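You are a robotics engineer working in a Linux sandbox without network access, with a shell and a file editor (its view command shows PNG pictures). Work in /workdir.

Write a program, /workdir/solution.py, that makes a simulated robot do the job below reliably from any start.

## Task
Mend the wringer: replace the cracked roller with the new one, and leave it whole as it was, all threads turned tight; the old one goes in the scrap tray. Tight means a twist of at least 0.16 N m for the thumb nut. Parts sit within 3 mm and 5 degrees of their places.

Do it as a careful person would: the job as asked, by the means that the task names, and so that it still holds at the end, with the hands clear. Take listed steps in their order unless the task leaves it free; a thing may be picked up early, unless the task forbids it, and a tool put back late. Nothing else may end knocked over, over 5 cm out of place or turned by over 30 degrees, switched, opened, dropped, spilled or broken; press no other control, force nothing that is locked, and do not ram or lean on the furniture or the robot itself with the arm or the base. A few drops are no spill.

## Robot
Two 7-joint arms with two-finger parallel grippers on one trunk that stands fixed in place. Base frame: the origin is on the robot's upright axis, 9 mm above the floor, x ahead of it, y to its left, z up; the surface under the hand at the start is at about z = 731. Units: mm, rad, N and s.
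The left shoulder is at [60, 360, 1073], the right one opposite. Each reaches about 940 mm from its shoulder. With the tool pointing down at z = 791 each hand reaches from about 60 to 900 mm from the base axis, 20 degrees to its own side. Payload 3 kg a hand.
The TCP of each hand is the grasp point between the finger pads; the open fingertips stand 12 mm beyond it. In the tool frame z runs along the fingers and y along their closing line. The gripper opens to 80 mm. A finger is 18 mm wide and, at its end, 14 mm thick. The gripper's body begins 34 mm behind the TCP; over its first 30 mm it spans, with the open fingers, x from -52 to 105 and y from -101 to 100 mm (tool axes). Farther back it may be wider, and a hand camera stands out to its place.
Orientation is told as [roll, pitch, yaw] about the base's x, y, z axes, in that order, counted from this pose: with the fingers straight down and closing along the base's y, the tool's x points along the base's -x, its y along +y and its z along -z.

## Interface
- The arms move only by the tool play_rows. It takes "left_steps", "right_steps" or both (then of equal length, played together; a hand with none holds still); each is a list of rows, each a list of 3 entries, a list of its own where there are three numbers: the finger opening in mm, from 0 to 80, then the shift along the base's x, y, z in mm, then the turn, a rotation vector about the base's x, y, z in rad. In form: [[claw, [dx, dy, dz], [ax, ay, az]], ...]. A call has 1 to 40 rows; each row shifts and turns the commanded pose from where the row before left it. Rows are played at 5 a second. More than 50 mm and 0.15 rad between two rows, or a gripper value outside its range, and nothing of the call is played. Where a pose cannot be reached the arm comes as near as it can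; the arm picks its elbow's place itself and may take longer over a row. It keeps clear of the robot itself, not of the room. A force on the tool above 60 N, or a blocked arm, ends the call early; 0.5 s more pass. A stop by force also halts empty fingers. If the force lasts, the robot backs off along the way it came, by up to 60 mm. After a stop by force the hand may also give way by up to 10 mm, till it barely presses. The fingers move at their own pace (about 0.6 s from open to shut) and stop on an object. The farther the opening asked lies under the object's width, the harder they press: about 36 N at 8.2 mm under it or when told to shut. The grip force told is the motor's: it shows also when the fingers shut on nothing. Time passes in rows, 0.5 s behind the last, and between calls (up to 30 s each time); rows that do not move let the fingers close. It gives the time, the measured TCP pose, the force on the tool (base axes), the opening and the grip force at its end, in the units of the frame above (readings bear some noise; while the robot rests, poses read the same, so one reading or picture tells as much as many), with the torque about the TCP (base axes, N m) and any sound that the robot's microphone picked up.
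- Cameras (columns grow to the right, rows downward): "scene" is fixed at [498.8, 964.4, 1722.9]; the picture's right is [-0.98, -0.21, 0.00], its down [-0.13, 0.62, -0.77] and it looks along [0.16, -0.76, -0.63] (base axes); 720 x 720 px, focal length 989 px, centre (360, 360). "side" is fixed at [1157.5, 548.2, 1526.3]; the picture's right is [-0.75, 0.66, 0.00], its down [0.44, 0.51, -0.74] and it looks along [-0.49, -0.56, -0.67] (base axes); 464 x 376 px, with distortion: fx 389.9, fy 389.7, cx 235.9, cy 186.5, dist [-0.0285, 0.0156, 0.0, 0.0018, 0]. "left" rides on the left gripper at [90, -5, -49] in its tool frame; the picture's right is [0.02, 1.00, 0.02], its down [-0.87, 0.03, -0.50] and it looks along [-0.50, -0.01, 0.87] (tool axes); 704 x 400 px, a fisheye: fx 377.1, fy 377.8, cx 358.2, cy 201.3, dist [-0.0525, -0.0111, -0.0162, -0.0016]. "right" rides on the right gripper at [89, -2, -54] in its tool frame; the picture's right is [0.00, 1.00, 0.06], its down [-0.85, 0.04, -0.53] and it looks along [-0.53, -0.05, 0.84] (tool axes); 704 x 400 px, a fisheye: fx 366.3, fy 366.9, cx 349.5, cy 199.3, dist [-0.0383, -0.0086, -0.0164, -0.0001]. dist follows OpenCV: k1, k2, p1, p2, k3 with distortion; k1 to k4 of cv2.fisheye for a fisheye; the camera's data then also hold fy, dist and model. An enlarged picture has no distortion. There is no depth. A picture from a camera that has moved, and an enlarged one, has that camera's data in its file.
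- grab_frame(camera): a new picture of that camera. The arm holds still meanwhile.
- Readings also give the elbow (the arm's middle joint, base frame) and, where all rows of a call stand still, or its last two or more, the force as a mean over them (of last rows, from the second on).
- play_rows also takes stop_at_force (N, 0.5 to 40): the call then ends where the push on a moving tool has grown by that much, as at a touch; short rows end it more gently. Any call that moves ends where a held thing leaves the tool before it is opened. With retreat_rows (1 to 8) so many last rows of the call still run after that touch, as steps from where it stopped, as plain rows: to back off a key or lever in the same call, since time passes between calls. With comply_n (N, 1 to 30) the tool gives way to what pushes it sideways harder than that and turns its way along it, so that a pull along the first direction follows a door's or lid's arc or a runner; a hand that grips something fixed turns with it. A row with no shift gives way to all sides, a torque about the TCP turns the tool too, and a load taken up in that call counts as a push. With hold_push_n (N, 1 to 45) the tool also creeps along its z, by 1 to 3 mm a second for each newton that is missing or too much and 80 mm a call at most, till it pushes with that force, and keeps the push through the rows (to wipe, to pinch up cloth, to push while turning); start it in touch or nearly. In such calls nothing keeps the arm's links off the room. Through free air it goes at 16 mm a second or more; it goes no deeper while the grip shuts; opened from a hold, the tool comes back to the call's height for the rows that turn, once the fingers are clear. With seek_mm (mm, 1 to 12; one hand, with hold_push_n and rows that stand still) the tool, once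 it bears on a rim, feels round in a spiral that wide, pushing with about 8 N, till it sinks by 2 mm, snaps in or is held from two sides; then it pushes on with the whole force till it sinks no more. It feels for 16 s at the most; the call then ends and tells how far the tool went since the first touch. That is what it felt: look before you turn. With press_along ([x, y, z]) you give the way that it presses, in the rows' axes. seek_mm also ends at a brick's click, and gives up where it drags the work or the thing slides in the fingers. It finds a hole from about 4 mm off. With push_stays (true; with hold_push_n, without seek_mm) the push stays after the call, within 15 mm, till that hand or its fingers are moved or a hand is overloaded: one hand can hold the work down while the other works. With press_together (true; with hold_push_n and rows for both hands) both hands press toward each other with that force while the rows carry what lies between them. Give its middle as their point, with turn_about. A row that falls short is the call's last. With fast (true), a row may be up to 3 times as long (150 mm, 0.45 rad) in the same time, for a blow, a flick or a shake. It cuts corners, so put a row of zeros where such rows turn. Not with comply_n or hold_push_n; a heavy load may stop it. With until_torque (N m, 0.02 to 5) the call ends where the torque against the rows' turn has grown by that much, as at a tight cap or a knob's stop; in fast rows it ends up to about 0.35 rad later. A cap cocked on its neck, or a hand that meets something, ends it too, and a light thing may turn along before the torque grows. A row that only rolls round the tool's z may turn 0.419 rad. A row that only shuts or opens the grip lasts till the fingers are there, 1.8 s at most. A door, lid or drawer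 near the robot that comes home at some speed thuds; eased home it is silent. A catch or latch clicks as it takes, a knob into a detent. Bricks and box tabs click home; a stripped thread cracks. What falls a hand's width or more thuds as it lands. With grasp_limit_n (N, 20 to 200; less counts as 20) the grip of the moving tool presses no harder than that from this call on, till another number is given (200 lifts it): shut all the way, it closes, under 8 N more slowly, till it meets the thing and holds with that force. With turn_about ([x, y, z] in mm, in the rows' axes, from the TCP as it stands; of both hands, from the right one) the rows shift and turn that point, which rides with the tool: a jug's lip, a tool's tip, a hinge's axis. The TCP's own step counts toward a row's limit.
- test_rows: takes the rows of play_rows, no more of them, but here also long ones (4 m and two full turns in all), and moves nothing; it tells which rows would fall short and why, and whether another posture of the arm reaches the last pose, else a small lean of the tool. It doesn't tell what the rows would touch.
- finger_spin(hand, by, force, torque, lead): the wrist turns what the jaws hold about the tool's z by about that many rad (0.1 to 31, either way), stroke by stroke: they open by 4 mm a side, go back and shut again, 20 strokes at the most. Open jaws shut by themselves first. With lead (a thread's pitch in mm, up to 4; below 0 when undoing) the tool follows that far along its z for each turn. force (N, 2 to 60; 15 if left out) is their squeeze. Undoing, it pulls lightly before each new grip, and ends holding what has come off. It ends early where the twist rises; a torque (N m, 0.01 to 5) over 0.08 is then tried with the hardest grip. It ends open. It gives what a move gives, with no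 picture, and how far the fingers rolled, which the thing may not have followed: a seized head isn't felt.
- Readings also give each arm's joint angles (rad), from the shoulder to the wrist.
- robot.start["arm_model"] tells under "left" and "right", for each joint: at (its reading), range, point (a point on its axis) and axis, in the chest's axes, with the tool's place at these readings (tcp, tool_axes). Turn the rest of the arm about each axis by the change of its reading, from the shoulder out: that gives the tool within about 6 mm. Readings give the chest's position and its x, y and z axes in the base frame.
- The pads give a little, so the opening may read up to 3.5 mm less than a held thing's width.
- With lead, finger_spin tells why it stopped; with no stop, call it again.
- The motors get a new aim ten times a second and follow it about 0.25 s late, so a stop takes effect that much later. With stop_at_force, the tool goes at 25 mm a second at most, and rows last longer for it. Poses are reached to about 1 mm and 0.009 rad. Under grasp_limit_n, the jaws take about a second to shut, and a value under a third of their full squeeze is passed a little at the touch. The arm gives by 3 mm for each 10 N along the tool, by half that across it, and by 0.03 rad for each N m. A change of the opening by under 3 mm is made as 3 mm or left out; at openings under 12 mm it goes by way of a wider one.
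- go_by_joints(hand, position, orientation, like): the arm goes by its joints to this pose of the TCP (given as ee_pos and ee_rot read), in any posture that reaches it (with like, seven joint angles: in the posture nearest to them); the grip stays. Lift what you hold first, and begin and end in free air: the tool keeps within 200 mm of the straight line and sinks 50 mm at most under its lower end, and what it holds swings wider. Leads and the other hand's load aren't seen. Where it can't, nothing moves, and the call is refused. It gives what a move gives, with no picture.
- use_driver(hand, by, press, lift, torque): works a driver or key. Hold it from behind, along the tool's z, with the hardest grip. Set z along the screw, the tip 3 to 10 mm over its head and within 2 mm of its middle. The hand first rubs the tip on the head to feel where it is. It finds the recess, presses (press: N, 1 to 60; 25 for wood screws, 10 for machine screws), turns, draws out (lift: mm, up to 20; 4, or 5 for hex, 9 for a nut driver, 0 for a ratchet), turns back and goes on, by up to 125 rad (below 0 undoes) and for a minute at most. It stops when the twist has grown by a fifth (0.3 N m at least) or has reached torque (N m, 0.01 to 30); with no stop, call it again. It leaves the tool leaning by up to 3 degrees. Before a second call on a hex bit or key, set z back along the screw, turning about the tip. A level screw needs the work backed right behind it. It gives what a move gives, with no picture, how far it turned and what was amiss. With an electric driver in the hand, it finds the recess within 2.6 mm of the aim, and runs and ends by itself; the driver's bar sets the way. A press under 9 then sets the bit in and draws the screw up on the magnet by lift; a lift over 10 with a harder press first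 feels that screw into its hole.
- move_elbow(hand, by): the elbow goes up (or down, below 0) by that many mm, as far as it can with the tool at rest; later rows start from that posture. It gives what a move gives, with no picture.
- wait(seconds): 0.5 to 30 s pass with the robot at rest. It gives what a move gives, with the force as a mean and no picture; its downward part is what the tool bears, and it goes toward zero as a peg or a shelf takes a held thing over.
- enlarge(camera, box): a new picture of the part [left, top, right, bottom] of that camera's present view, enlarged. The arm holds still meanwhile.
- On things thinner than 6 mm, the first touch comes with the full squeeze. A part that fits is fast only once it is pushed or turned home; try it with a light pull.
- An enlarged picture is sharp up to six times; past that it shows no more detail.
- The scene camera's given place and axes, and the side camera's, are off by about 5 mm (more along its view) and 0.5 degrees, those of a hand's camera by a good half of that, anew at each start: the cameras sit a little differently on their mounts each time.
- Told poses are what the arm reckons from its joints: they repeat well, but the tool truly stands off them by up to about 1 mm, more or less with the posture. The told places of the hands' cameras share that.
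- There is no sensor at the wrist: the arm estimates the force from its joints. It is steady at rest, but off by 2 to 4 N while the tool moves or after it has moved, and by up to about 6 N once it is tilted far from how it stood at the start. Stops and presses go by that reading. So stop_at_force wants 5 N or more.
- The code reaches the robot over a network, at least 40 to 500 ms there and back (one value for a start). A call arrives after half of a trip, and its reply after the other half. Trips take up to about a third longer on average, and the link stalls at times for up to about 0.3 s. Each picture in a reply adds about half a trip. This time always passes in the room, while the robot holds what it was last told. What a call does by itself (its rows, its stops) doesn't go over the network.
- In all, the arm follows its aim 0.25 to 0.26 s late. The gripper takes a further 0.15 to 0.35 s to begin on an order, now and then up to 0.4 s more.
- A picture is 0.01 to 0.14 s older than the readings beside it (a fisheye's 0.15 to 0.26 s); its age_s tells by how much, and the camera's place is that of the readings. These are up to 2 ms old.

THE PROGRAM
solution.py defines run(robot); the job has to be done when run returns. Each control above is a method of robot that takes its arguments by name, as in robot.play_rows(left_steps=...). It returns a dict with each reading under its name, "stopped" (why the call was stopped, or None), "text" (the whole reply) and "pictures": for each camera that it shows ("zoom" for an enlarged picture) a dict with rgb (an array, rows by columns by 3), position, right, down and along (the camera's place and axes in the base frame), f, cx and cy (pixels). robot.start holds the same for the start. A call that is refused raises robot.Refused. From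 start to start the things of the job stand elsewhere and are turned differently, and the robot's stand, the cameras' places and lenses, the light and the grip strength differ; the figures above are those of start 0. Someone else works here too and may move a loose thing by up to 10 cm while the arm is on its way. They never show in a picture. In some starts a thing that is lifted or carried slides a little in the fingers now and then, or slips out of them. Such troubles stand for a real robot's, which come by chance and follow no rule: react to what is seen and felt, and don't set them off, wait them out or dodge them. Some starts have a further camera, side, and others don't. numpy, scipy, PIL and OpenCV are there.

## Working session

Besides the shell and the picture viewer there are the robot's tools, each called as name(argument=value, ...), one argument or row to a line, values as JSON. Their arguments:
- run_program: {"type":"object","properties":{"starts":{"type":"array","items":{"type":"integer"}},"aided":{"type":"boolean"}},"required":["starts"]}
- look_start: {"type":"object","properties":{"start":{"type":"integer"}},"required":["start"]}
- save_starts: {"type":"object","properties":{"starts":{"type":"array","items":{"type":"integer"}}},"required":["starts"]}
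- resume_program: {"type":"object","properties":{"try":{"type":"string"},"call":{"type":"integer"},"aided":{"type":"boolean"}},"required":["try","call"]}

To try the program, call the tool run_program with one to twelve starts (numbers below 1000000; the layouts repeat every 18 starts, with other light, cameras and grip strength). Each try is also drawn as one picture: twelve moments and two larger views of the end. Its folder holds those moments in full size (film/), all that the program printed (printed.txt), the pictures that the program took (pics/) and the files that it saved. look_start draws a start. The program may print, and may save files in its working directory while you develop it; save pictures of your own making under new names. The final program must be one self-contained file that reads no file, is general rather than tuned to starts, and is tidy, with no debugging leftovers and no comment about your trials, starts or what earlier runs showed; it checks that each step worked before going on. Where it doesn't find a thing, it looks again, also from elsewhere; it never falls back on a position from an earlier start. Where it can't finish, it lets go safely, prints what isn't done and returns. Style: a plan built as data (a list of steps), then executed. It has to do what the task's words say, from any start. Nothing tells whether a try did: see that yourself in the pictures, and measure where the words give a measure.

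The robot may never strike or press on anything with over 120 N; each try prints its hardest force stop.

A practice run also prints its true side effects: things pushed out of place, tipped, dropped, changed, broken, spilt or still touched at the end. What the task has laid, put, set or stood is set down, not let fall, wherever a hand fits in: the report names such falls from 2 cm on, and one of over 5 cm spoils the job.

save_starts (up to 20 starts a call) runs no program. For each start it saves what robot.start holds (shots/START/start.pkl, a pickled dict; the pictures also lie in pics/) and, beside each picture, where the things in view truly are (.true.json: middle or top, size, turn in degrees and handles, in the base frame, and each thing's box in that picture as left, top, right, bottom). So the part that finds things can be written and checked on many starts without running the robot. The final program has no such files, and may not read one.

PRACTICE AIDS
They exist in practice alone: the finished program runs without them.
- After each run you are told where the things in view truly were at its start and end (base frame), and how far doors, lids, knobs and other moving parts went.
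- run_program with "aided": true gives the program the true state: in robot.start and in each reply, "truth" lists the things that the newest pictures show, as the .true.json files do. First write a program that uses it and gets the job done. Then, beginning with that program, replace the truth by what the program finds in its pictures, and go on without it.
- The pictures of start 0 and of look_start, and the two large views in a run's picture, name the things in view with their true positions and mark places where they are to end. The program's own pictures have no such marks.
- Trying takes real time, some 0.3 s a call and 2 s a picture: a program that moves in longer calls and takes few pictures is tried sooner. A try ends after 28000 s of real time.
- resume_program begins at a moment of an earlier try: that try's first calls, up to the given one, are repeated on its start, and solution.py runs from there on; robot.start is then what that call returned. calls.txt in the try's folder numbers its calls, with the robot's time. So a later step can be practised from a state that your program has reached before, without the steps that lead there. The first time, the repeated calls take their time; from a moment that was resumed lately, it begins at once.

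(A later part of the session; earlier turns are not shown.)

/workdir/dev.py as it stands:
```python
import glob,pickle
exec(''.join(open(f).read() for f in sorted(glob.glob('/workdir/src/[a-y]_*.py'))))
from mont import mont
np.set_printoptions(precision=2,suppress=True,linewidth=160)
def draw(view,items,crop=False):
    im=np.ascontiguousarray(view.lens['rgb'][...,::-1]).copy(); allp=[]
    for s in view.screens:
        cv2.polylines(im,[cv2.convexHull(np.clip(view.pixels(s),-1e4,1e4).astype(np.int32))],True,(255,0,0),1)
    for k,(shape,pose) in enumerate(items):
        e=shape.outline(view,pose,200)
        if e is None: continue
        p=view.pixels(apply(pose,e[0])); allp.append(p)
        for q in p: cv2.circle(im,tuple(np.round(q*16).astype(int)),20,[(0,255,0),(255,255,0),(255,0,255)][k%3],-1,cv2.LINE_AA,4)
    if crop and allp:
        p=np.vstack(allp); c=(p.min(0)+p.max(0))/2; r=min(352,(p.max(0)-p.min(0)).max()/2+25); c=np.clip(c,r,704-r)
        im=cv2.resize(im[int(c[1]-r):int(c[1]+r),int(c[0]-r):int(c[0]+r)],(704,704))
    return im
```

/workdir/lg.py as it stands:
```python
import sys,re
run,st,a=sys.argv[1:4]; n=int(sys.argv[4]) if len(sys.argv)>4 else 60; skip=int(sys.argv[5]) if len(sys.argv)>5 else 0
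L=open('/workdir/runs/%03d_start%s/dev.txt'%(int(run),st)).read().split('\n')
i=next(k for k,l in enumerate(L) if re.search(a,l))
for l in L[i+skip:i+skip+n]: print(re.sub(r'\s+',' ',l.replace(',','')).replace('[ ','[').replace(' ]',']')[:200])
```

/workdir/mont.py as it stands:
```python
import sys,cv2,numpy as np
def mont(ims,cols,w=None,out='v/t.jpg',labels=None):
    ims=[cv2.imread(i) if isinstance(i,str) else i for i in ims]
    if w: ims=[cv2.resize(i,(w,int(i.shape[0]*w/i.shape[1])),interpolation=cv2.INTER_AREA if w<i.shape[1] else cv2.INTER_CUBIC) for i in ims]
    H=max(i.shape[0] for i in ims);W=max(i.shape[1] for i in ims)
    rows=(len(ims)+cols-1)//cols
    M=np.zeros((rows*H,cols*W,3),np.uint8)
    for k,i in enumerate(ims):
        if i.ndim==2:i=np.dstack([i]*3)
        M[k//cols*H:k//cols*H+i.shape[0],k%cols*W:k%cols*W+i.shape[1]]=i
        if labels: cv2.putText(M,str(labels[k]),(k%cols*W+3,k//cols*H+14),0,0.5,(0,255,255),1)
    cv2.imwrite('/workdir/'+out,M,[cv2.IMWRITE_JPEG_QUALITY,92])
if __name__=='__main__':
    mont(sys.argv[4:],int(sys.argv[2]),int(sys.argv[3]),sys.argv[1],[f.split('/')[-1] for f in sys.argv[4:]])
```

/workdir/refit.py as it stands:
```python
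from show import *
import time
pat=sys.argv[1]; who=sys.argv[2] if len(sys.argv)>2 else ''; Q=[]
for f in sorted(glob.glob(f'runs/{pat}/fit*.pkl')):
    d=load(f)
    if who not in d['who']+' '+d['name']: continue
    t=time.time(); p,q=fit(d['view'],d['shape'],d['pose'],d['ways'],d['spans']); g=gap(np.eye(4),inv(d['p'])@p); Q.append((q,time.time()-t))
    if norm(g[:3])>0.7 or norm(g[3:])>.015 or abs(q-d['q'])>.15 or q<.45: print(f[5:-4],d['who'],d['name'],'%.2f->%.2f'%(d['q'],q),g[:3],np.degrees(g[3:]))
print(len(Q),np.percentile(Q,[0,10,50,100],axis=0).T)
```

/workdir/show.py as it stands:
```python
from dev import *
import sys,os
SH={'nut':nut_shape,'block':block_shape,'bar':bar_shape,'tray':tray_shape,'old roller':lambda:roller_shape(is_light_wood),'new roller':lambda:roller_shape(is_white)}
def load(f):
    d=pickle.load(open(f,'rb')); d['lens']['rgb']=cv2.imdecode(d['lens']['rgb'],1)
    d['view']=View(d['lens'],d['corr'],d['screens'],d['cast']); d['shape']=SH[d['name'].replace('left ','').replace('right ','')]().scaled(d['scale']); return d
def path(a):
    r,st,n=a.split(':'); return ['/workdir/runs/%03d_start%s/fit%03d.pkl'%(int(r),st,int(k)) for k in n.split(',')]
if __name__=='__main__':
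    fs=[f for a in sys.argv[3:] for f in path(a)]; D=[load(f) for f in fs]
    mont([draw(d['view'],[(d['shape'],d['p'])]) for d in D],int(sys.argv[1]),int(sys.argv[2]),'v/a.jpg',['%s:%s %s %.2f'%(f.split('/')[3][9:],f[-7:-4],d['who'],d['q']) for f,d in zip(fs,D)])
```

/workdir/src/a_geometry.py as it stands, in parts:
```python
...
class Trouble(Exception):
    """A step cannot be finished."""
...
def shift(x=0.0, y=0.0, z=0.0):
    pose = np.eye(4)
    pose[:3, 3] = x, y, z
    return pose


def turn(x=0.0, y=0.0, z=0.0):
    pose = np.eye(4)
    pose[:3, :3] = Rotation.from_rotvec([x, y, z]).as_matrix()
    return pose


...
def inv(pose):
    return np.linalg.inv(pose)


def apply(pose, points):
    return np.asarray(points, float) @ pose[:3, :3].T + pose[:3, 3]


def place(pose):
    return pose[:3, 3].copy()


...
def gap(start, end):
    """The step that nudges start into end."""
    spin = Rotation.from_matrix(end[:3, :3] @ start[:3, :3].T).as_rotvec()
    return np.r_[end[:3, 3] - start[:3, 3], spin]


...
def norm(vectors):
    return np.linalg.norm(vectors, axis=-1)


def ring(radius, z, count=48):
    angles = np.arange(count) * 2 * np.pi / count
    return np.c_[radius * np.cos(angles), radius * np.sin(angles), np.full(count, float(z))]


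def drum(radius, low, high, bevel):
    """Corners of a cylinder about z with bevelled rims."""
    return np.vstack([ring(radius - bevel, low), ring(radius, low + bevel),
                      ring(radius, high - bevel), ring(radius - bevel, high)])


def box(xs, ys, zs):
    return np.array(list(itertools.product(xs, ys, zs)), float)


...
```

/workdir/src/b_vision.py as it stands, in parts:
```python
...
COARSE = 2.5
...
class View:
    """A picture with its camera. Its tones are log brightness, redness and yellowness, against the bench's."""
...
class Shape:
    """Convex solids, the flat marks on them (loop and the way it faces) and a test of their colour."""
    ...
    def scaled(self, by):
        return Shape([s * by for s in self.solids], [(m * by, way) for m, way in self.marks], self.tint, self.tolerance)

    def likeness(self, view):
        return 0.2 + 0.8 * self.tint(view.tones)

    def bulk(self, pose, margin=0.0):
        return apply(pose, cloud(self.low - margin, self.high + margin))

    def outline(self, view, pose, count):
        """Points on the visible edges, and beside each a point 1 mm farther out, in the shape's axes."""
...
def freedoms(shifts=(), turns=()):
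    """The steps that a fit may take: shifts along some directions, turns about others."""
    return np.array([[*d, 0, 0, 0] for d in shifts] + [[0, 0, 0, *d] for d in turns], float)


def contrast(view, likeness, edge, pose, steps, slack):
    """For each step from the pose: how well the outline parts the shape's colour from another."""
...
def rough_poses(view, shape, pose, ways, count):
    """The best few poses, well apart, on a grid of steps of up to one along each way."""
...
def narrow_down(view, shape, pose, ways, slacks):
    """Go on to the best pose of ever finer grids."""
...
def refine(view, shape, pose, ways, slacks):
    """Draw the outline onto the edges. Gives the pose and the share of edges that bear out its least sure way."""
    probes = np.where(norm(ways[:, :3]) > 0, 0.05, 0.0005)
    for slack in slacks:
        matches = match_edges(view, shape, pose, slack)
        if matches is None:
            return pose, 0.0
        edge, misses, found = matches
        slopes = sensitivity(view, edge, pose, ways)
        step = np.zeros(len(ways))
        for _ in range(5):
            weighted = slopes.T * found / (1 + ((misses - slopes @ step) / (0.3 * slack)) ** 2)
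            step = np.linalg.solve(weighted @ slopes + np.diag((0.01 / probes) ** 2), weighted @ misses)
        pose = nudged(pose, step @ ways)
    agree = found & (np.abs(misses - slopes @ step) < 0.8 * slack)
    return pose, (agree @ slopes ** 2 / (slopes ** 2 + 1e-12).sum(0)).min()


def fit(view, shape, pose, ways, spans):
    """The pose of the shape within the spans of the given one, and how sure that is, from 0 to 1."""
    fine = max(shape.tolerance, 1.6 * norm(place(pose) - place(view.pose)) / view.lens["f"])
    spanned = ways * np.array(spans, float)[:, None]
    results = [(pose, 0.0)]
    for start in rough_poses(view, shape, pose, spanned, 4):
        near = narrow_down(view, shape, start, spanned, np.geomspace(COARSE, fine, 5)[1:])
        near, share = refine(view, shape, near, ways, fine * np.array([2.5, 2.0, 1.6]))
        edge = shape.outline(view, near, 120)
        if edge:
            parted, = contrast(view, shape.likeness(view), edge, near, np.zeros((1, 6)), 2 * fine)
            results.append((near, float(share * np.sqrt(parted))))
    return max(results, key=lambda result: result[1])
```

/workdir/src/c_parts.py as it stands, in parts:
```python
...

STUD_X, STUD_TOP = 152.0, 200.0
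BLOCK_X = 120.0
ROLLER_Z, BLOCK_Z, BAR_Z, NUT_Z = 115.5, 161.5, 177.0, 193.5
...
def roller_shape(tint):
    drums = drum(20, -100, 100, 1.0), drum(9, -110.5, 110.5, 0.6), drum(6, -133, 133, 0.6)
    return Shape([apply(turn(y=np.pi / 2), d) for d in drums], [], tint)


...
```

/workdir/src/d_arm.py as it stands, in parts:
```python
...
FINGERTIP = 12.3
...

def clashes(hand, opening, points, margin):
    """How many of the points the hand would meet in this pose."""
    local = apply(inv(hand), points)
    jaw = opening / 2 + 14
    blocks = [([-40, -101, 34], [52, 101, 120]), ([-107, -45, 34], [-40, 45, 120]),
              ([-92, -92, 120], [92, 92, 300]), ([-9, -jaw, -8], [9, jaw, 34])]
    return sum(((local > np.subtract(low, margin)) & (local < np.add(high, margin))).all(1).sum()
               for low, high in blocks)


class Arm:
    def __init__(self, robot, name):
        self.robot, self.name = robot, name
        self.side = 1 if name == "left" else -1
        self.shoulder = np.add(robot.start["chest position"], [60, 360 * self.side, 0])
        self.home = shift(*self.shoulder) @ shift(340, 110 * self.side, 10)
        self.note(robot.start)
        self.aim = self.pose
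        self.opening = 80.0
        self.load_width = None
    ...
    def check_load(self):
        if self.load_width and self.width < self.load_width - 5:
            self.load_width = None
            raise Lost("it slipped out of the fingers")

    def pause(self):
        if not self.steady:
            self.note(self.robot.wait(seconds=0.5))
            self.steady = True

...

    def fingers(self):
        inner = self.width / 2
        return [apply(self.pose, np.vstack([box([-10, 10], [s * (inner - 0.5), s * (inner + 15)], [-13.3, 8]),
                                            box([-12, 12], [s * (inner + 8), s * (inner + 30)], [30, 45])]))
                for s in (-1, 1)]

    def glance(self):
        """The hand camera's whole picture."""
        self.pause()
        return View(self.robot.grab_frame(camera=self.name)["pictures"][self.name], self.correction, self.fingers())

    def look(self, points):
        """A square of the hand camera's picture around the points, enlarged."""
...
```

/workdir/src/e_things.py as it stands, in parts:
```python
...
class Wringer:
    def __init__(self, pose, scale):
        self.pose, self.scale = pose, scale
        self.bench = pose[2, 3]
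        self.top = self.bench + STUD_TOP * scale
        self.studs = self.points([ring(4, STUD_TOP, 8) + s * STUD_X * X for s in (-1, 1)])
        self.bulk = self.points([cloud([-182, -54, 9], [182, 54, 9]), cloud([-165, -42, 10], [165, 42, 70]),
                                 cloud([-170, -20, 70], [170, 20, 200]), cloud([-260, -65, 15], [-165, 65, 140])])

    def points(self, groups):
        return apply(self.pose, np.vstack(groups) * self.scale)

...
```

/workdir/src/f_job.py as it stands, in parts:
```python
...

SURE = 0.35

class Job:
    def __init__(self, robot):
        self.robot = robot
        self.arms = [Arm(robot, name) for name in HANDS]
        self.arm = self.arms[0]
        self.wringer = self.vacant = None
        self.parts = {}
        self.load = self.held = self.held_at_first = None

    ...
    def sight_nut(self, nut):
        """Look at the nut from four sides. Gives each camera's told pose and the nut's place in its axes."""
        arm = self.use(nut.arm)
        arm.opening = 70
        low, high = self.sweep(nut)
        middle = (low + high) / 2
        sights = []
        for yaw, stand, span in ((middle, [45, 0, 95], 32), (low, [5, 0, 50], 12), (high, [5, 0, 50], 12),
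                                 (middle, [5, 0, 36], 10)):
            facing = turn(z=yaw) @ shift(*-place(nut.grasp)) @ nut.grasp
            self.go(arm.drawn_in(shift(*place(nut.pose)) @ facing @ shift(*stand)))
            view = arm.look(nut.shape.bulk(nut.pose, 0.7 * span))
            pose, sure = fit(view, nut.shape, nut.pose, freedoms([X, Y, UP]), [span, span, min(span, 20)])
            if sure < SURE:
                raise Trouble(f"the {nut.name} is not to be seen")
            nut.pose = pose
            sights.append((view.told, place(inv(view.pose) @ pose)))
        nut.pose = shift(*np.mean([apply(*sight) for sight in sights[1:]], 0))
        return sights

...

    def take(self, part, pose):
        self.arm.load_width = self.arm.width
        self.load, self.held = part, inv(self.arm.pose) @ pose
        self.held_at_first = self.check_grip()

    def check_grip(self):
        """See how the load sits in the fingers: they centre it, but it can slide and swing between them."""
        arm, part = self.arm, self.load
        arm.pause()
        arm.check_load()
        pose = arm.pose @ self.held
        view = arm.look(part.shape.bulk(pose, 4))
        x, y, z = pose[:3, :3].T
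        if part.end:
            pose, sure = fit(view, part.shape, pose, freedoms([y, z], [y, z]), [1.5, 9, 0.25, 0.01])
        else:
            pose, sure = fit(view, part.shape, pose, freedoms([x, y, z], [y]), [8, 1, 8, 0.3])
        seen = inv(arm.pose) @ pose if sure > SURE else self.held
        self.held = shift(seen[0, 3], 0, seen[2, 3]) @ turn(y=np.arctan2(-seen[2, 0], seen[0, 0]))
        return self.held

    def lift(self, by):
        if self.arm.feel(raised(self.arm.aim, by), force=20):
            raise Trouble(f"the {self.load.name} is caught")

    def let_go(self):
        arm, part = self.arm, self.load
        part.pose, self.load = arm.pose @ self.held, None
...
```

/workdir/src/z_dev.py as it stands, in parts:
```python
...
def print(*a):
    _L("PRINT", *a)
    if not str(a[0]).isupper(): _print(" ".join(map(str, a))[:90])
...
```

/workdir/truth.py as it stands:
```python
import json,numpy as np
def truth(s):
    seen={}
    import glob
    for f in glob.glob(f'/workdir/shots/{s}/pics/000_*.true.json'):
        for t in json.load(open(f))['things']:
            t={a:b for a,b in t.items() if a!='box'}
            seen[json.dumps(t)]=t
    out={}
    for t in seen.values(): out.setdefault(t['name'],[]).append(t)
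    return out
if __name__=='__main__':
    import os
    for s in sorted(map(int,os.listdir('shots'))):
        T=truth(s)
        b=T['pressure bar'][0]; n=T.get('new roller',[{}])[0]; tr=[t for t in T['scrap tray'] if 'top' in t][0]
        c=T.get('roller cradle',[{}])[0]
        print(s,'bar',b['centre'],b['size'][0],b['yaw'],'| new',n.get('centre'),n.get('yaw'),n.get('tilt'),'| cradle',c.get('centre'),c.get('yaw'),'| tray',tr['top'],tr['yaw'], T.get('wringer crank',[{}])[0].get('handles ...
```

View /workdir/v/a.jpg

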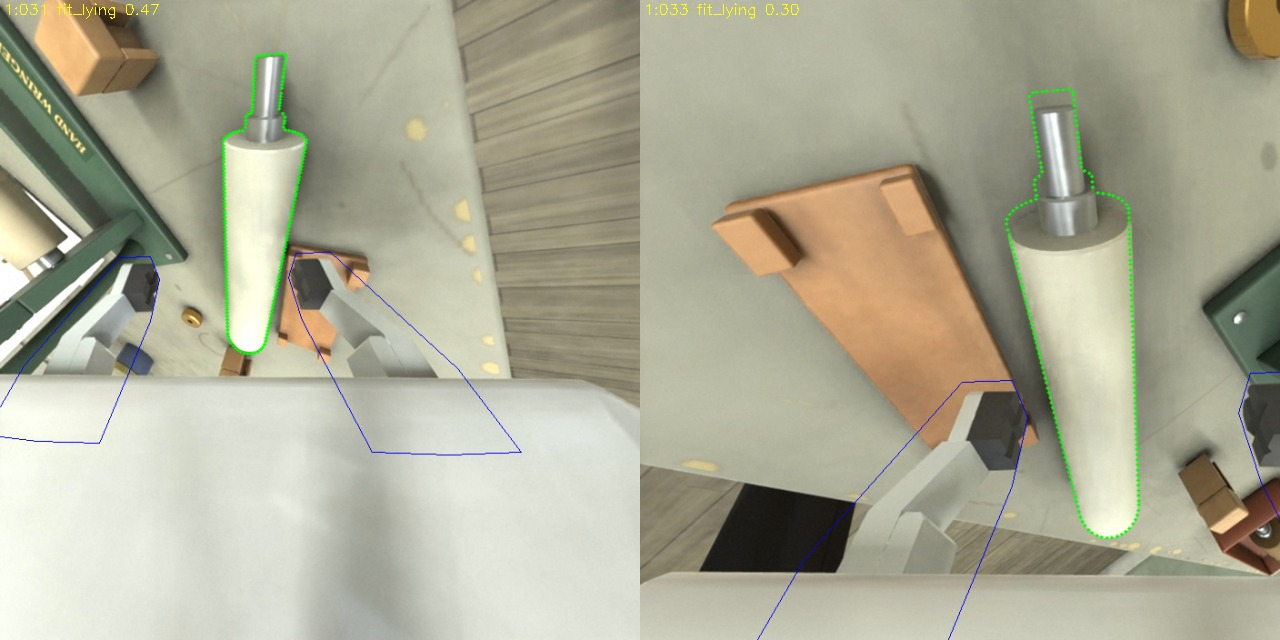

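```bash
cd /workdir && cp -r src src_011 && python - <<'EOF'
import re
def sub(f,a,b,n=1):
    s=open(f).read(); assert s.count(a)>=1,(f,a); open(f,'w').write(s.replace(a,b) if n==0 else s.replace(a,b,n))
f='src/b_vision.py'
s=open(f).read()
i=s.index('    agree = found & (np.abs(misses')
s=s[:i]+'''    agree = found & (np.abs(misses - slopes @ step) < 0.8 * slack)
    moves = np.linalg.qr(slopes)[0][agree]
    return pose, np.linalg.eigvalsh(moves.T @ moves).min()


def fit(view, shape, pose, ways, spans):
    """The pose of the shape within the spans of the given one, and how sure that is, from 0 to 1."""
    fine = max(shape.tolerance, 1.6 * norm(place(pose) - place(view.pose)) / view.lens["f"])
    spanned = ways * np.array(spans, float)[:, None]
    starts = [narrow_down(view, shape, rough, spanned, np.geomspace(COARSE, fine, 5)[1:])
              for rough in rough_poses(view, shape, pose, spanned, 4)]
    results = [(pose, 0.0)]
    for start in [refine(view, shape, pose, ways, [COARSE, 0.6 * COARSE])[0], *starts]:
        near, share = refine(view, shape, start, ways, fine * np.array([2.5, 2.0, 1.6]))
        edge = shape.outline(view, near, 120)
        if edge:
            parted, = contrast(view, shape.likeness(view), edge, near, np.zeros((1, 6)), 2 * fine)
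            strayed = np.abs(gap(pose, near) @ np.linalg.pinv(spanned)).max()
            results.append((near, float(share * np.sqrt(parted) / (1 + (0.6 * strayed) ** 4))))
    return max(results, key=lambda result: result[1])


'''
open(f,'w').write(s)
sub('src/c_parts.py','''    return Shape([apply(turn(y=np.pi / 2), d) for d in drums], [], tint)''','''    ends = [(apply(turn(y=np.pi / 2), ring(19.5, 99.7 * s)), s * X) for s in (-1, 1)]
    return Shape([apply(turn(y=np.pi / 2), d) for d in drums], ends, tint)''')
EOF
python refit.py '011_*' | sed 's/  */ /g' | cut -c1-120
```

```text
011_start0/fit010 fit_lying new roller 0.35->0.29 [ 0.01 -0. 0. ] [0. 0. 0.]
011_start0/fit011 fit_lying new roller 0.39->0.26 [0.01 0.04 0.06] [ 0. 0.1 -0.07]
011_start0/fit018 check_grip right block 0.23->0.24 [ 0.42 -0.04 0.07] [-0. 2.63 0. ]
011_start0/fit020 check_grip left block 0.30->0.29 [ 0.06 -0. -0.01] [-0. -0.04 -0. ]
011_start0/fit023 check_grip old roller 0.88->0.65 [ 0.08 1.62 -10.35] [ 0.01 -0.33 0.13]
011_start0/fit024 check_grip old roller 0.76->0.31 [ 0. -0.1 0.31] [ 0.02 -0.22 -0.07]
011_start0/fit027 fit_lying old roller 0.75->0.39 [-0.1 0.08 0.59] [-0. -0.73 0.06]
011_start0/fit029 check_grip old roller 0.90->0.61 [-0.02 1.36 -9.91] [-0.01 0.06 -0.4 ]
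011_start0/fit030 check_grip old roller 0.93->0.61 [ 0. -0.01 0.03] [ 0. -0.02 -0.01]
011_start0/fit035 check_grip old roller 0.90->0.70 [-0.01 1.38 -9.98] [-0.03 0.06 -0.14]
011_start1/fit001 sight_nut left nut 0.71->0.54 [0.08 0.04 0.27] [0. 0. 0.]
011_start1/fit005 sight_nut right nut 0.49->0.30 [ 0.01 -0.01 -0.06] [0. 0. 0.]
011_start1/fit009 fit_lying tray 0.86->0.67 [-0.13 -0.09 0. ] [ 0. 0. -0.03]
011_start1/fit018 check_grip right block 0.14->0.21 [ -3.17 -0.25 -10.22] [ -0. -11.27 0. ]
011_start1/fit020 check_grip left block 0.17->0.13 [ 0.93 -0. -1.38] [-0. 3.62 -0. ]
011_start1/fit021 check_grip left block 0.65->0.52 [ 0.92 -0.07 -0.26] [-0. 1.69 0. ]
011_start1/fit023 check_grip old roller 0.77->0.66 [ 0.19 -0.03 -3.08] [-0.01 -3.18 0.32]
011_start1/fit029 check_grip old roller 0.73->0.59 [ 0.09 -0.28 -3.7 ] [ 0.01 -1.27 -0.47]
011_start1/fit030 fit_lying tray 0.79->0.70 [ 0.73 -0.03 0. ] [ 0. 0. -0.06]
011_start1/fit031 fit_lying new roller 0.47->0.36 [-0.21 -0.02 -0.01] [-0. 0.01 -0.01]
011_start1/fit032 fit_lying new roller 0.40->0.40 [-8.69 -0.22 0.5 ] [-0.01 -1.49 -0.43]
011_start1/fit033 fit_lying new roller 0.30->0.10 [ 0.67 0.05 -0.04] [-0. -0.01 -0.03]
011_start1/fit034 fit_lying new roller 0.39->0.28 [-1.98 -0.02 -0. ] [ 0.01 -0.4 0.06]
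011_start12/fit001 sight_nut left nut 0.48->0.36 [-0.04 -0.02 -0.14] [0. 0. 0.]
011_start12/fit005 sight_nut right nut 0.42->0.31 [ 0.06 -0.09 -0.24] [0. 0. 0.]
011_start12/fit009 fit_lying tray 0.89->0.67 [ 0.06 -0.11 0. ] [ 0. 0. -0.]
011_start12/fit010 fit_lying new roller 0.31->0.16 [-0.13 0. 0. ] [0. 0. 0.]
011_start12/fit011 fit_lying new roller 0.48->0.43 [ 0.29 -0.1 -0.15] [ 0. 0.15 -0.09]
011_start12/fit018 check_grip right block 0.19->0.19 [ -2.16 0.13 -11.61] [-0. -6.95 0. ]
011_start12/fit020 check_grip left block 0.23->0.18 [-0.1 -0.01 0.07] [-0. -0.1 0. ]
011_start12/fit022 check_grip old roller 0.88->0.73 [-0. 0.01 0.02] [-0. -0.01 0.01]
011_start12/fit025 fit_lying new roller 0.41->0.32 [-0.11 -0.01 -0. ] [-0. 0. 0.]
011_start12/fit026 fit_lying new roller 0.39->0.27 [-0.13 -0.01 0.24] [ 0.02 -0.75 -0.02]
011_start12/fit027 check_grip new roller 0.62->0.47 [-0. 0.01 -0.01] [0.03 0.01 0.01]
011_start12/fit028 check_grip new roller 0.34->0.12 [-0. 0. 0.] [ 0.01 -0.01 -0. ]
011_start12/fit029 check_grip new roller 0.23->0.01 [-0.03 -0.51 -1.37] [-0.02 1.02 -0.39]
011_start12/fit030 check_grip new roller 0.26->0.12 [ 0. -0. -0.] [ 0. -0.01 0. ]
011_start12/fit031 check_grip new roller 0.26->0.07 [-0. 0.01 -0.04] [0.03 0. 0.01]
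011_start12/fit033 check_grip left block 0.84->0.86 [ 1.09 0.02 -1.45] [-0. 0.05 -0. ]
011_start12/fit035 check_grip left block 0.16->0.14 [ -3.27 -0.07 -11. ] [ 0. -12.95 0. ]
011_start12/fit038 check_grip right block 0.43->0.51 [ 1.15 -0.09 -0.76] [-0. 1.4 -0. ]
011_start12/fit039 check_grip right block 0.23->0.23 [-0.58 -0.02 -0.22] [-0. -2.31 -0. ]
011_start12/fit040 fit_lying bar 0.01->0.01 [ 0.38 -0.04 -0. ] [-0. 0. -0.03]
011_start12/fit067 fit_lying left nut 0.14->0.08 [0.04 0.01 0. ] [-0. 0. -0.]
011_start2/fit001 sight_nut left nut 0.64->0.44 [-0.03 -0.05 -0.1 ] [0. 0. 0.]
011_start2/fit005 sight_nut right nut 0.52->0.51 [-0.22 0.14 0.67] [0. 0. 0.]
011_start2/fit018 check_grip right block 0.21->0.40 [ 0.8 -0.04 -1.08] [0. 3.14 0. ]
011_start2/fit019 check_grip right block 0.58->0.51 [-3.88 0.28 -1.05] [ 0. -12.95 0. ]
011_start2/fit020 check_grip left block 0.24->0.15 [ -2.08 0.1 -12.14] [ 0. -11.01 0. ]
011_start2/fit023 check_grip old roller 0.94->0.68 [ 0.19 -2.87 -6.42] [ 0.04 1.07 -0.49]
011_start2/fit029 check_grip old roller 0.94->0.81 [ 0.02 -2.58 -5.81] [-0. 0.24 -0.11]
011_start2/fit033 check_grip new roller 0.77->0.60 [0. 0.01 0.02] [-0.01 -0.02 0.01]
011_start2/fit034 check_grip new roller 0.56->0.38 [ 0. -0. -0.] [ 0.04 -0.01 -0. ]
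011_start2/fit035 check_grip new roller 0.48->0.28 [-0. 0. -0.01] [-0. -0. 0.]
011_start2/fit037 check_grip left block 0.61->0.50 [-2.12 -0.2 -1.05] [ 0. -9.34 -0. ]
011_start2/fit038 check_grip left block 0.64->0.61 [-0.52 0.03 0.04] [ 0. -1.2 0. ]
011_start2/fit039 check_grip left block 0.74->0.81 [ 0.66 -0.05 0.02] [0. 1.88 0. ]
011_start2/fit041 check_grip left block 0.61->0.72 [-0.45 0.08 -0.01] [-0. -1.24 0. ]
011_start2/fit042 check_grip left block 0.47->0.41 [0.29 0.05 0.1 ] [-0. 1.41 -0. ]
011_start2/fit043 check_grip left block 0.30->0.18 [ 0.05 0. -0.53] [ 0. -0.2 0. ]
011_start2/fit046 check_grip right block 0.51->0.44 [ 0. 0.1 -0. ] [-0. 0.02 -0. ]
011_start2/fit047 check_grip right block 0.30->0.35 [ 0.81 0.02 -1.15] [ 0. 3.91 -0. ]
202 [[0.01 0.28 0.71 0.93]
 [0.08 0.26 0.3 1.34]]
```

```bash
cd /workdir && cat > show.py <<'EOF'
from dev import *
import sys,os
SH={'nut':nut_shape,'block':block_shape,'bar':bar_shape,'tray':tray_shape,'old roller':lambda:roller_shape(is_light_wood),'new roller':lambda:roller_shape(is_white)}
def load(f):
    d=pickle.load(open(f,'rb')); d['lens']['rgb']=cv2.imdecode(d['lens']['rgb'],1)
    d['view']=View(d['lens'],d['corr'],d['screens'],d['cast']); d['shape']=SH[d['name'].replace('left ','').replace('right ','')]().scaled(d['scale']); return d
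def path(a):
    r,st,n=a.split(':'); return ['/workdir/runs/%03d_start%s/fit%03d.pkl'%(int(r),st,int(k)) for k in n.split(',')]
if __name__=='__main__':
    fs=[f for a in sys.argv[3:] for f in path(a)]; D=[load(f) for f in fs]
    if os.environ.get('RE'):
        for d in D: d['p'],d['q']=fit(d['view'],d['shape'],d['pose'],d['ways'],d['spans'])
    mont([draw(d['view'],[(d['shape'],d['p'])],crop=bool(os.environ.get('CROP'))) for d in D],int(sys.argv[1]),int(sys.argv[2]),'v/a.jpg',['%s:%s %s %.2f'%(f.split('/')[3][9:],f[-7:-4],d['who'],d['q']) for f,d in zip(fs,D)])
EOF
RE=1 python show.py 3 480 11:12:10,28,29,30,40 11:0:10 11:1:33,34,5; python lg.py 11 12 "FIT 40 " 8
```

```text
FIT 40 fit_lying bar q=0.01 d=[-13.71 -20.58 0.] [0. -0. 0.96] at [575.35 260.8 743.47] err [25.35 -73.2 -1.53] tilt 0 yaw -94.0/-94 0.3s
 c260 t553.9 l 16 move [488.5 249.5 1006.9] [0.0 -0.001 -0.213] F [0.1 0.1 -1.1] Tz -0.02 w 79.8 0.1
FIT 41 fit_lying bar q=0.47 d=[-1.62 0. 0.] [0. 0. 1.15] at [549.86 333.38 744.63] err [-0.14 -0.62 -0.37] tilt 0 yaw -94.0/86 0.3s
 c264 t560.8 l 16 move [558.8 480.5 802.1] [-0.002 -0.08 -1.634] F [-1.2 -0.7 -0.3] Tz 0.09 w 69.7 0.2
FIT 42 fit_lying bar q=0.69 d=[0.63 0.66 0.] [0. 0. 0.02] at [550.48 332.71 744.63] err [0.48 -1.29 -0.37] tilt 0 yaw -94.0/-94 0.3s
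 c267 t564.1 l 3 move [552.9 373.0 772.8] [-0.001 -0.077 -1.632] F [0.4 1.3 -1.3] Tz 0.15 w 50.8 0.1
 c268 t565.9 l 5 feel [552.9 372.2 751.4] [-0.001 -0.081 -1.634] F [-1.2 0.1 -0.2] Tz 0.22 w 50.8 0.1
 c269 t568.1 l 2 jaws [552.8 372.4 751.4] [-0.003 -0.081 -1.634] F [-1.3 0.1 -0.3] Tz 0.2 w 29.8 39.6
```

View /workdir/v/a.jpg

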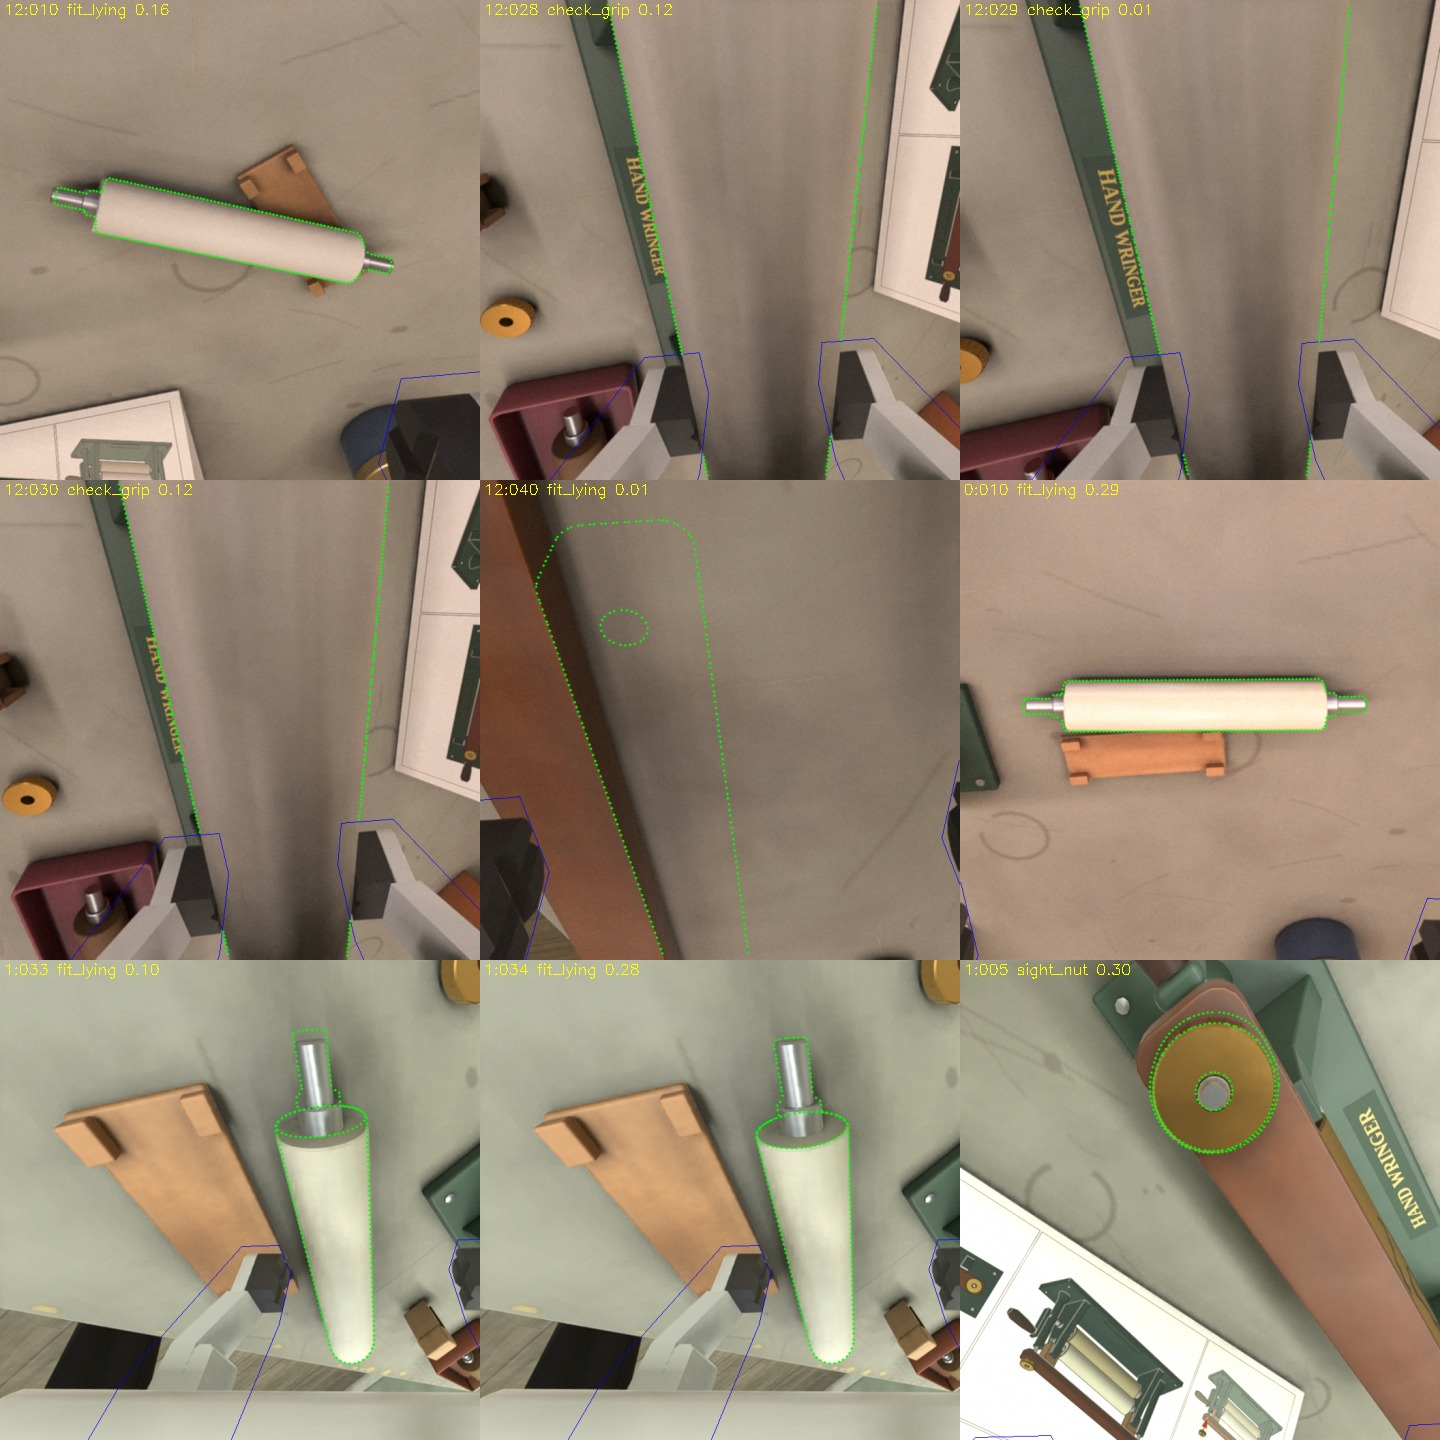

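```bash
cd /workdir && cat > ed.py <<'EOF'
def sub(f,a,b):
    f='/workdir/src/'+f; s=open(f).read(); assert s.count(a)==1,(f,s.count(a),a); open(f,'w').write(s.replace(a,b))
def between(f,a,b,new):
    f='/workdir/src/'+f; s=open(f).read(); assert s.count(a)==1,(f,s.count(a),a); i=s.index(a); j=s.index(b,i+1) if b else len(s); open(f,'w').write(s[:i]+new+s[j:])
EOF
cat > fp.py <<'EOF'
# false-positive scores: start the saved fits well off the part
from show import *
rng=np.random.default_rng(0); R={}
for f in sorted(glob.glob(f'runs/{sys.argv[1]}/fit*.pkl')):
    d=load(f)
    if d['who']=='check_grip': continue
    n=d['name'].split()[-1]; p,q=fit(d['view'],d['shape'],d['pose'],d['ways'],d['spans']); R.setdefault(n,[[],[]])[0].append(q)
    for k in range(2):
        off=d['pose']@shift(0,(max(d['spans'][:2])+rng.uniform(8,25))*(1-2*k),0)
        p2,q=fit(d['view'],d['shape'],off,d['ways'],d['spans'])
        if norm(place(p2)-place(p))>4: R[n][1].append(q)
for n,(a,b) in R.items(): print(n,'true',np.sort(a)[:6],'false',np.sort(b)[-6:])
EOF
python fp.py '011_*'
```

```text
nut true [0.08 0.3  0.31 0.36 0.44 0.51] false [0.08 0.08 0.09 0.1  0.11 0.19]
tray true [0.67 0.67 0.68 0.7  0.75 0.89] false [0.11 0.13 0.13 0.13 0.15 0.16]
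roller true [0.1  0.16 0.26 0.27 0.28 0.29] false [0.03 0.04 0.04 0.04 0.09 0.11]
block true [0.55 0.78 0.79 0.8  0.84] false [0.   0.   0.   0.01 0.01 0.01]
bar true [0.01 0.45 0.65 0.66] false [0.   0.   0.01 0.02 0.02]
```

```bash
cd /workdir && python - <<'EOF'
from ed import *
J='f_job.py'
sub(J,'SURE = 0.35','SURE = 0.22')
sub(J,'self.load = self.held = self.held_at_first = None','self.load = self.held = self.seen = self.held_at_first = None')
sub(J,'''        for yaw, stand, span in ((middle, [45, 0, 95], 32), (low, [5, 0, 50], 12), (high, [5, 0, 50], 12),
                                 (middle, [5, 0, 36], 10)):''','''        for yaw, stand, span in ((middle, [45, 0, 95], 32), (middle, [5, 0, 55], 14), (low, [0, 0, 24], 12),
                                 (high, [0, 0, 22], 12), (middle, [0, 0, 20], 12)):''')
sub(J,'''            if sure < SURE:
                raise Trouble(f"the {nut.name} is not to be seen")''','''            if sure < (SURE if sights else SURE / 2):
                raise Trouble(f"the {nut.name} is not to be seen")''')
sub(J,'from four sides','from five places')
between(J,'    def take(self, part, pose):','    def lift(self, by):','''    def take(self, part, pose):
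        """Note how the freshly gripped part sits in the fingers."""
        self.arm.load_width = self.arm.width
        self.load, self.seen = part, centred(inv(self.arm.pose) @ pose)
        self.held_at_first = self.check_grip(fresh=True)

    def check_grip(self, fresh=False):
        """See how the load sits in the fingers: they centre it, but it can slide and swing between them."""
        arm, part = self.arm, self.load
        arm.pause()
        arm.check_load()
        pose = arm.pose @ self.seen
        view = arm.look(part.shape.bulk(pose, 4))
        if isinstance(part, Block):
            view.screens += self.wringer.posts
        x, y, z = pose[:3, :3].T
        if fresh:
            ways = (freedoms([y, z], [z]), [2, 4, 0.012]) if part.end else (freedoms([x, y, z]), [5, 2, 5])
        else:
            ways = (freedoms([z], [y]), [10, 0.25]) if part.end else (freedoms([x, y, z], [y]), [9, 1.5, 9, 0.25])
        pose, sure = fit(view, part.shape, pose, *ways)
        if sure > (SURE / 2 if part.end and not fresh else SURE):
            self.seen = inv(arm.pose) @ pose
        self.held = centred(self.seen)
        return self.held

''')
sub('d_arm.py','''class Arm:
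''','''def lowest(hand, opening):
    """The height of the hand's lowest corner."""
    return min(apply(hand, box(*np.transpose(block)))[:, 2].min() for block in hand_blocks(opening))


def centred(pose):
    """A part's pose in the hand, as flat fingers hold it: in the middle between them, and square to them."""
    return shift(pose[0, 3], 0, pose[2, 3]) @ turn(y=np.arctan2(-pose[2, 0], pose[0, 0]))


class Arm:
''')
between('d_arm.py','def clashes(','def lowest(','''def hand_blocks(opening):
    """Opposite corners of the gripper's body, the camera, the wrist and the fingers."""
    jaw = opening / 2 + 14
    return [([-40, -101, 34], [52, 101, 120]), ([-107, -45, 34], [-40, 45, 120]),
            ([-92, -92, 120], [92, 92, 300]), ([-9, -jaw, -FINGERTIP], [9, jaw, 34])]


def clashes(hand, opening, points, margin):
    """How many of the points the hand would meet in this pose."""
    local = apply(inv(hand), points)
    return sum(((local > np.subtract(low, margin)) & (local < np.add(high, margin))).all(1).sum()
               for low, high in hand_blocks(opening))


''')
between('d_arm.py','    def fingers(self):','    def glance(self):','''    def screens(self):
        """What the hand hides from its own camera: the two fingers and the gripper's body."""
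        inner = self.width / 2
        fingers = [np.vstack([box([-10, 10], [s * (inner - 0.5), s * (inner + 15)], [-13.3, 8]),
                              box([-12, 12], [s * (inner + 8), s * (inner + 30)], [30, 45])]) for s in (-1, 1)]
        return [apply(self.pose, corners) for corners in [*fingers, box([-33, 50], [-100, 0, 100], [33, 45])]]

''')
s=open('src/d_arm.py').read().replace('self.fingers()','self.screens()'); open('src/d_arm.py','w').write(s)
sub('e_things.py','''        self.bulk = self.points(''','''        self.posts = [self.points([solid + s * STUD_X * X]) for s in (-1, 1)
                      for solid in (drum(5, 160, STUD_TOP + 1, 0), drum(12, 100, BAR_Z - 7, 0))]
        self.bulk = self.points(''')
EOF
grep -n "clashes" src/*.py; python show.py 3 450 11:2:18,43 11:12:35
```

```text
src/d_arm.py:16:def clashes(hand, opening, points, margin):
src/f_job.py:87:            cost += (turn_cost + arm.effort(raised(hand, 30)) + clashes(hand, 0, self.wringer.studs, 0.5)
src/f_job.py:228:            cost += turn_cost + arm.effort(hand) + clashes(hand, part.width + 20, obstacles, 3) / 5
src/f_job.py:281:                    and not clashes(hand, 50, obstacles, 8 if part.end else 2.5)):
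```

```bash
cd /workdir && cat > t8.py <<'EOF'
from show import *
from truth import truth
ims=[]
for st,n in ((2,18),(2,43),(12,35)):
    d=load(f'runs/011_start{st}/fit{n:03d}.pkl'); T=truth(st); b=T['pressure bar'][0]; k=b['size'][0]/340
    W=Wringer(shift(*b['centre'])@shift(z=-177*k)@turn(z=np.radians(b['yaw']+180)),k)
    import re
    l=[x for x in open(f'runs/011_start{st}/dev.txt') if x.startswith('W ')][0]; v=[float(x) for x in re.findall(r'-?\d+\.?\d*',l)[:5]]
    W=Wringer(shift(*v[:3])@turn(z=np.radians(v[3])),v[4])
    d['view'].screens+=W.posts; x,y,z=d['pose'][:3,:3].T
    p,q=fit(d['view'],d['shape'],d['pose'],freedoms([x,y,z]),[5,2,5]); print(q,gap(d['pose'],p))
    p,q=fit(d['view'],d['shape'],d['pose'],freedoms([x,y,z],[y]),[9,1.5,9,.25]); print(q,gap(d['pose'],p))
    ims.append(draw(d['view'],[(d['shape'],p)]))
mont(ims,3,450,'v/a.jpg')
EOF
python t8.py
```

```text
0.7061934911910756 [-0.81  1.58 -2.37  0.    0.    0.  ]
0.25161979587386957 [-0.74  0.45 -2.12  0.04 -0.   -0.  ]
0.908347633431055 [ 0.06 -0.29 -0.12  0.    0.    0.  ]
0.9085345334020116 [ 0.06 -0.4  -0.08  0.01 -0.    0.  ]
0.0 [0. 0. 0. 0. 0. 0.]
0.0 [0. 0. 0. 0. 0. 0.]
```

View /workdir/v/a.jpg

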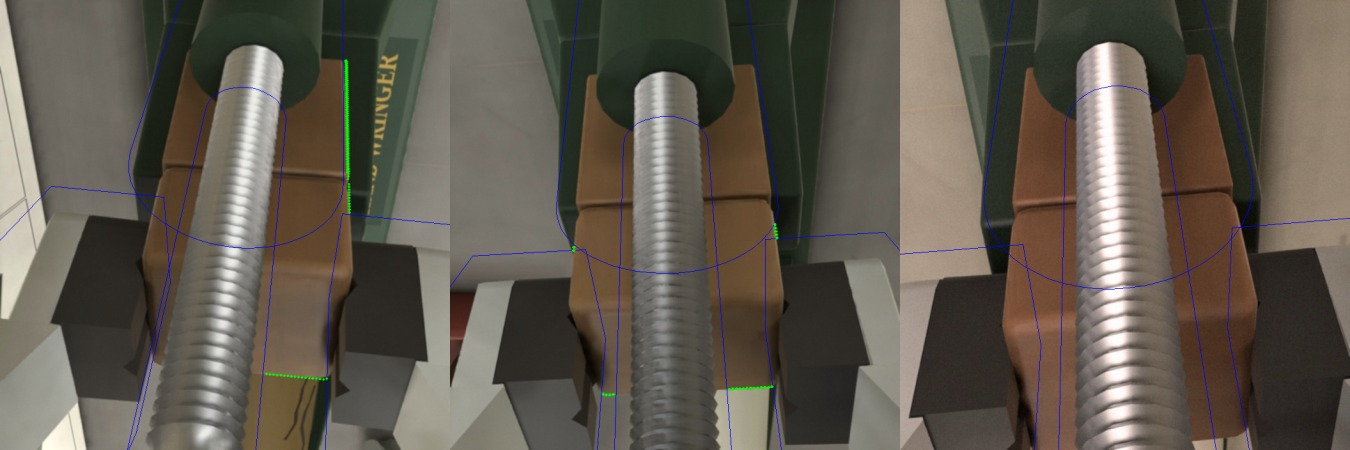

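```bash
cd /workdir && python - <<'EOF'
from ed import *
sub('e_things.py','(drum(5, 160, STUD_TOP + 1, 0), drum(12, 100, BAR_Z - 7, 0))','(drum(4.8, POST_TOP, STUD_TOP, 0), drum(10.8, 100, POST_TOP, 0))')
sub('c_parts.py','STUD_X, STUD_TOP = 152.0, 200.0','STUD_X, STUD_TOP, POST_TOP = 152.0, 200.0, 151.0')
EOF
python t8.py
```

```text
0.6879720660055825 [-0.54 -0.7  -1.17  0.    0.    0.  ]
0.6248177839863776 [-0.53 -0.19 -1.09 -0.04  0.    0.  ]
0.37321812338813326 [0.27 1.15 1.04 0.   0.   0.  ]
0.7484806732249045 [ 0.25  0.8   0.59  0.03 -0.    0.  ]
0.7617441087239839 [-0.35 -0.02  0.3   0.    0.    0.  ]
0.8543503426282523 [-0.18 -1.29 -1.41  0.08  0.01  0.  ]
```

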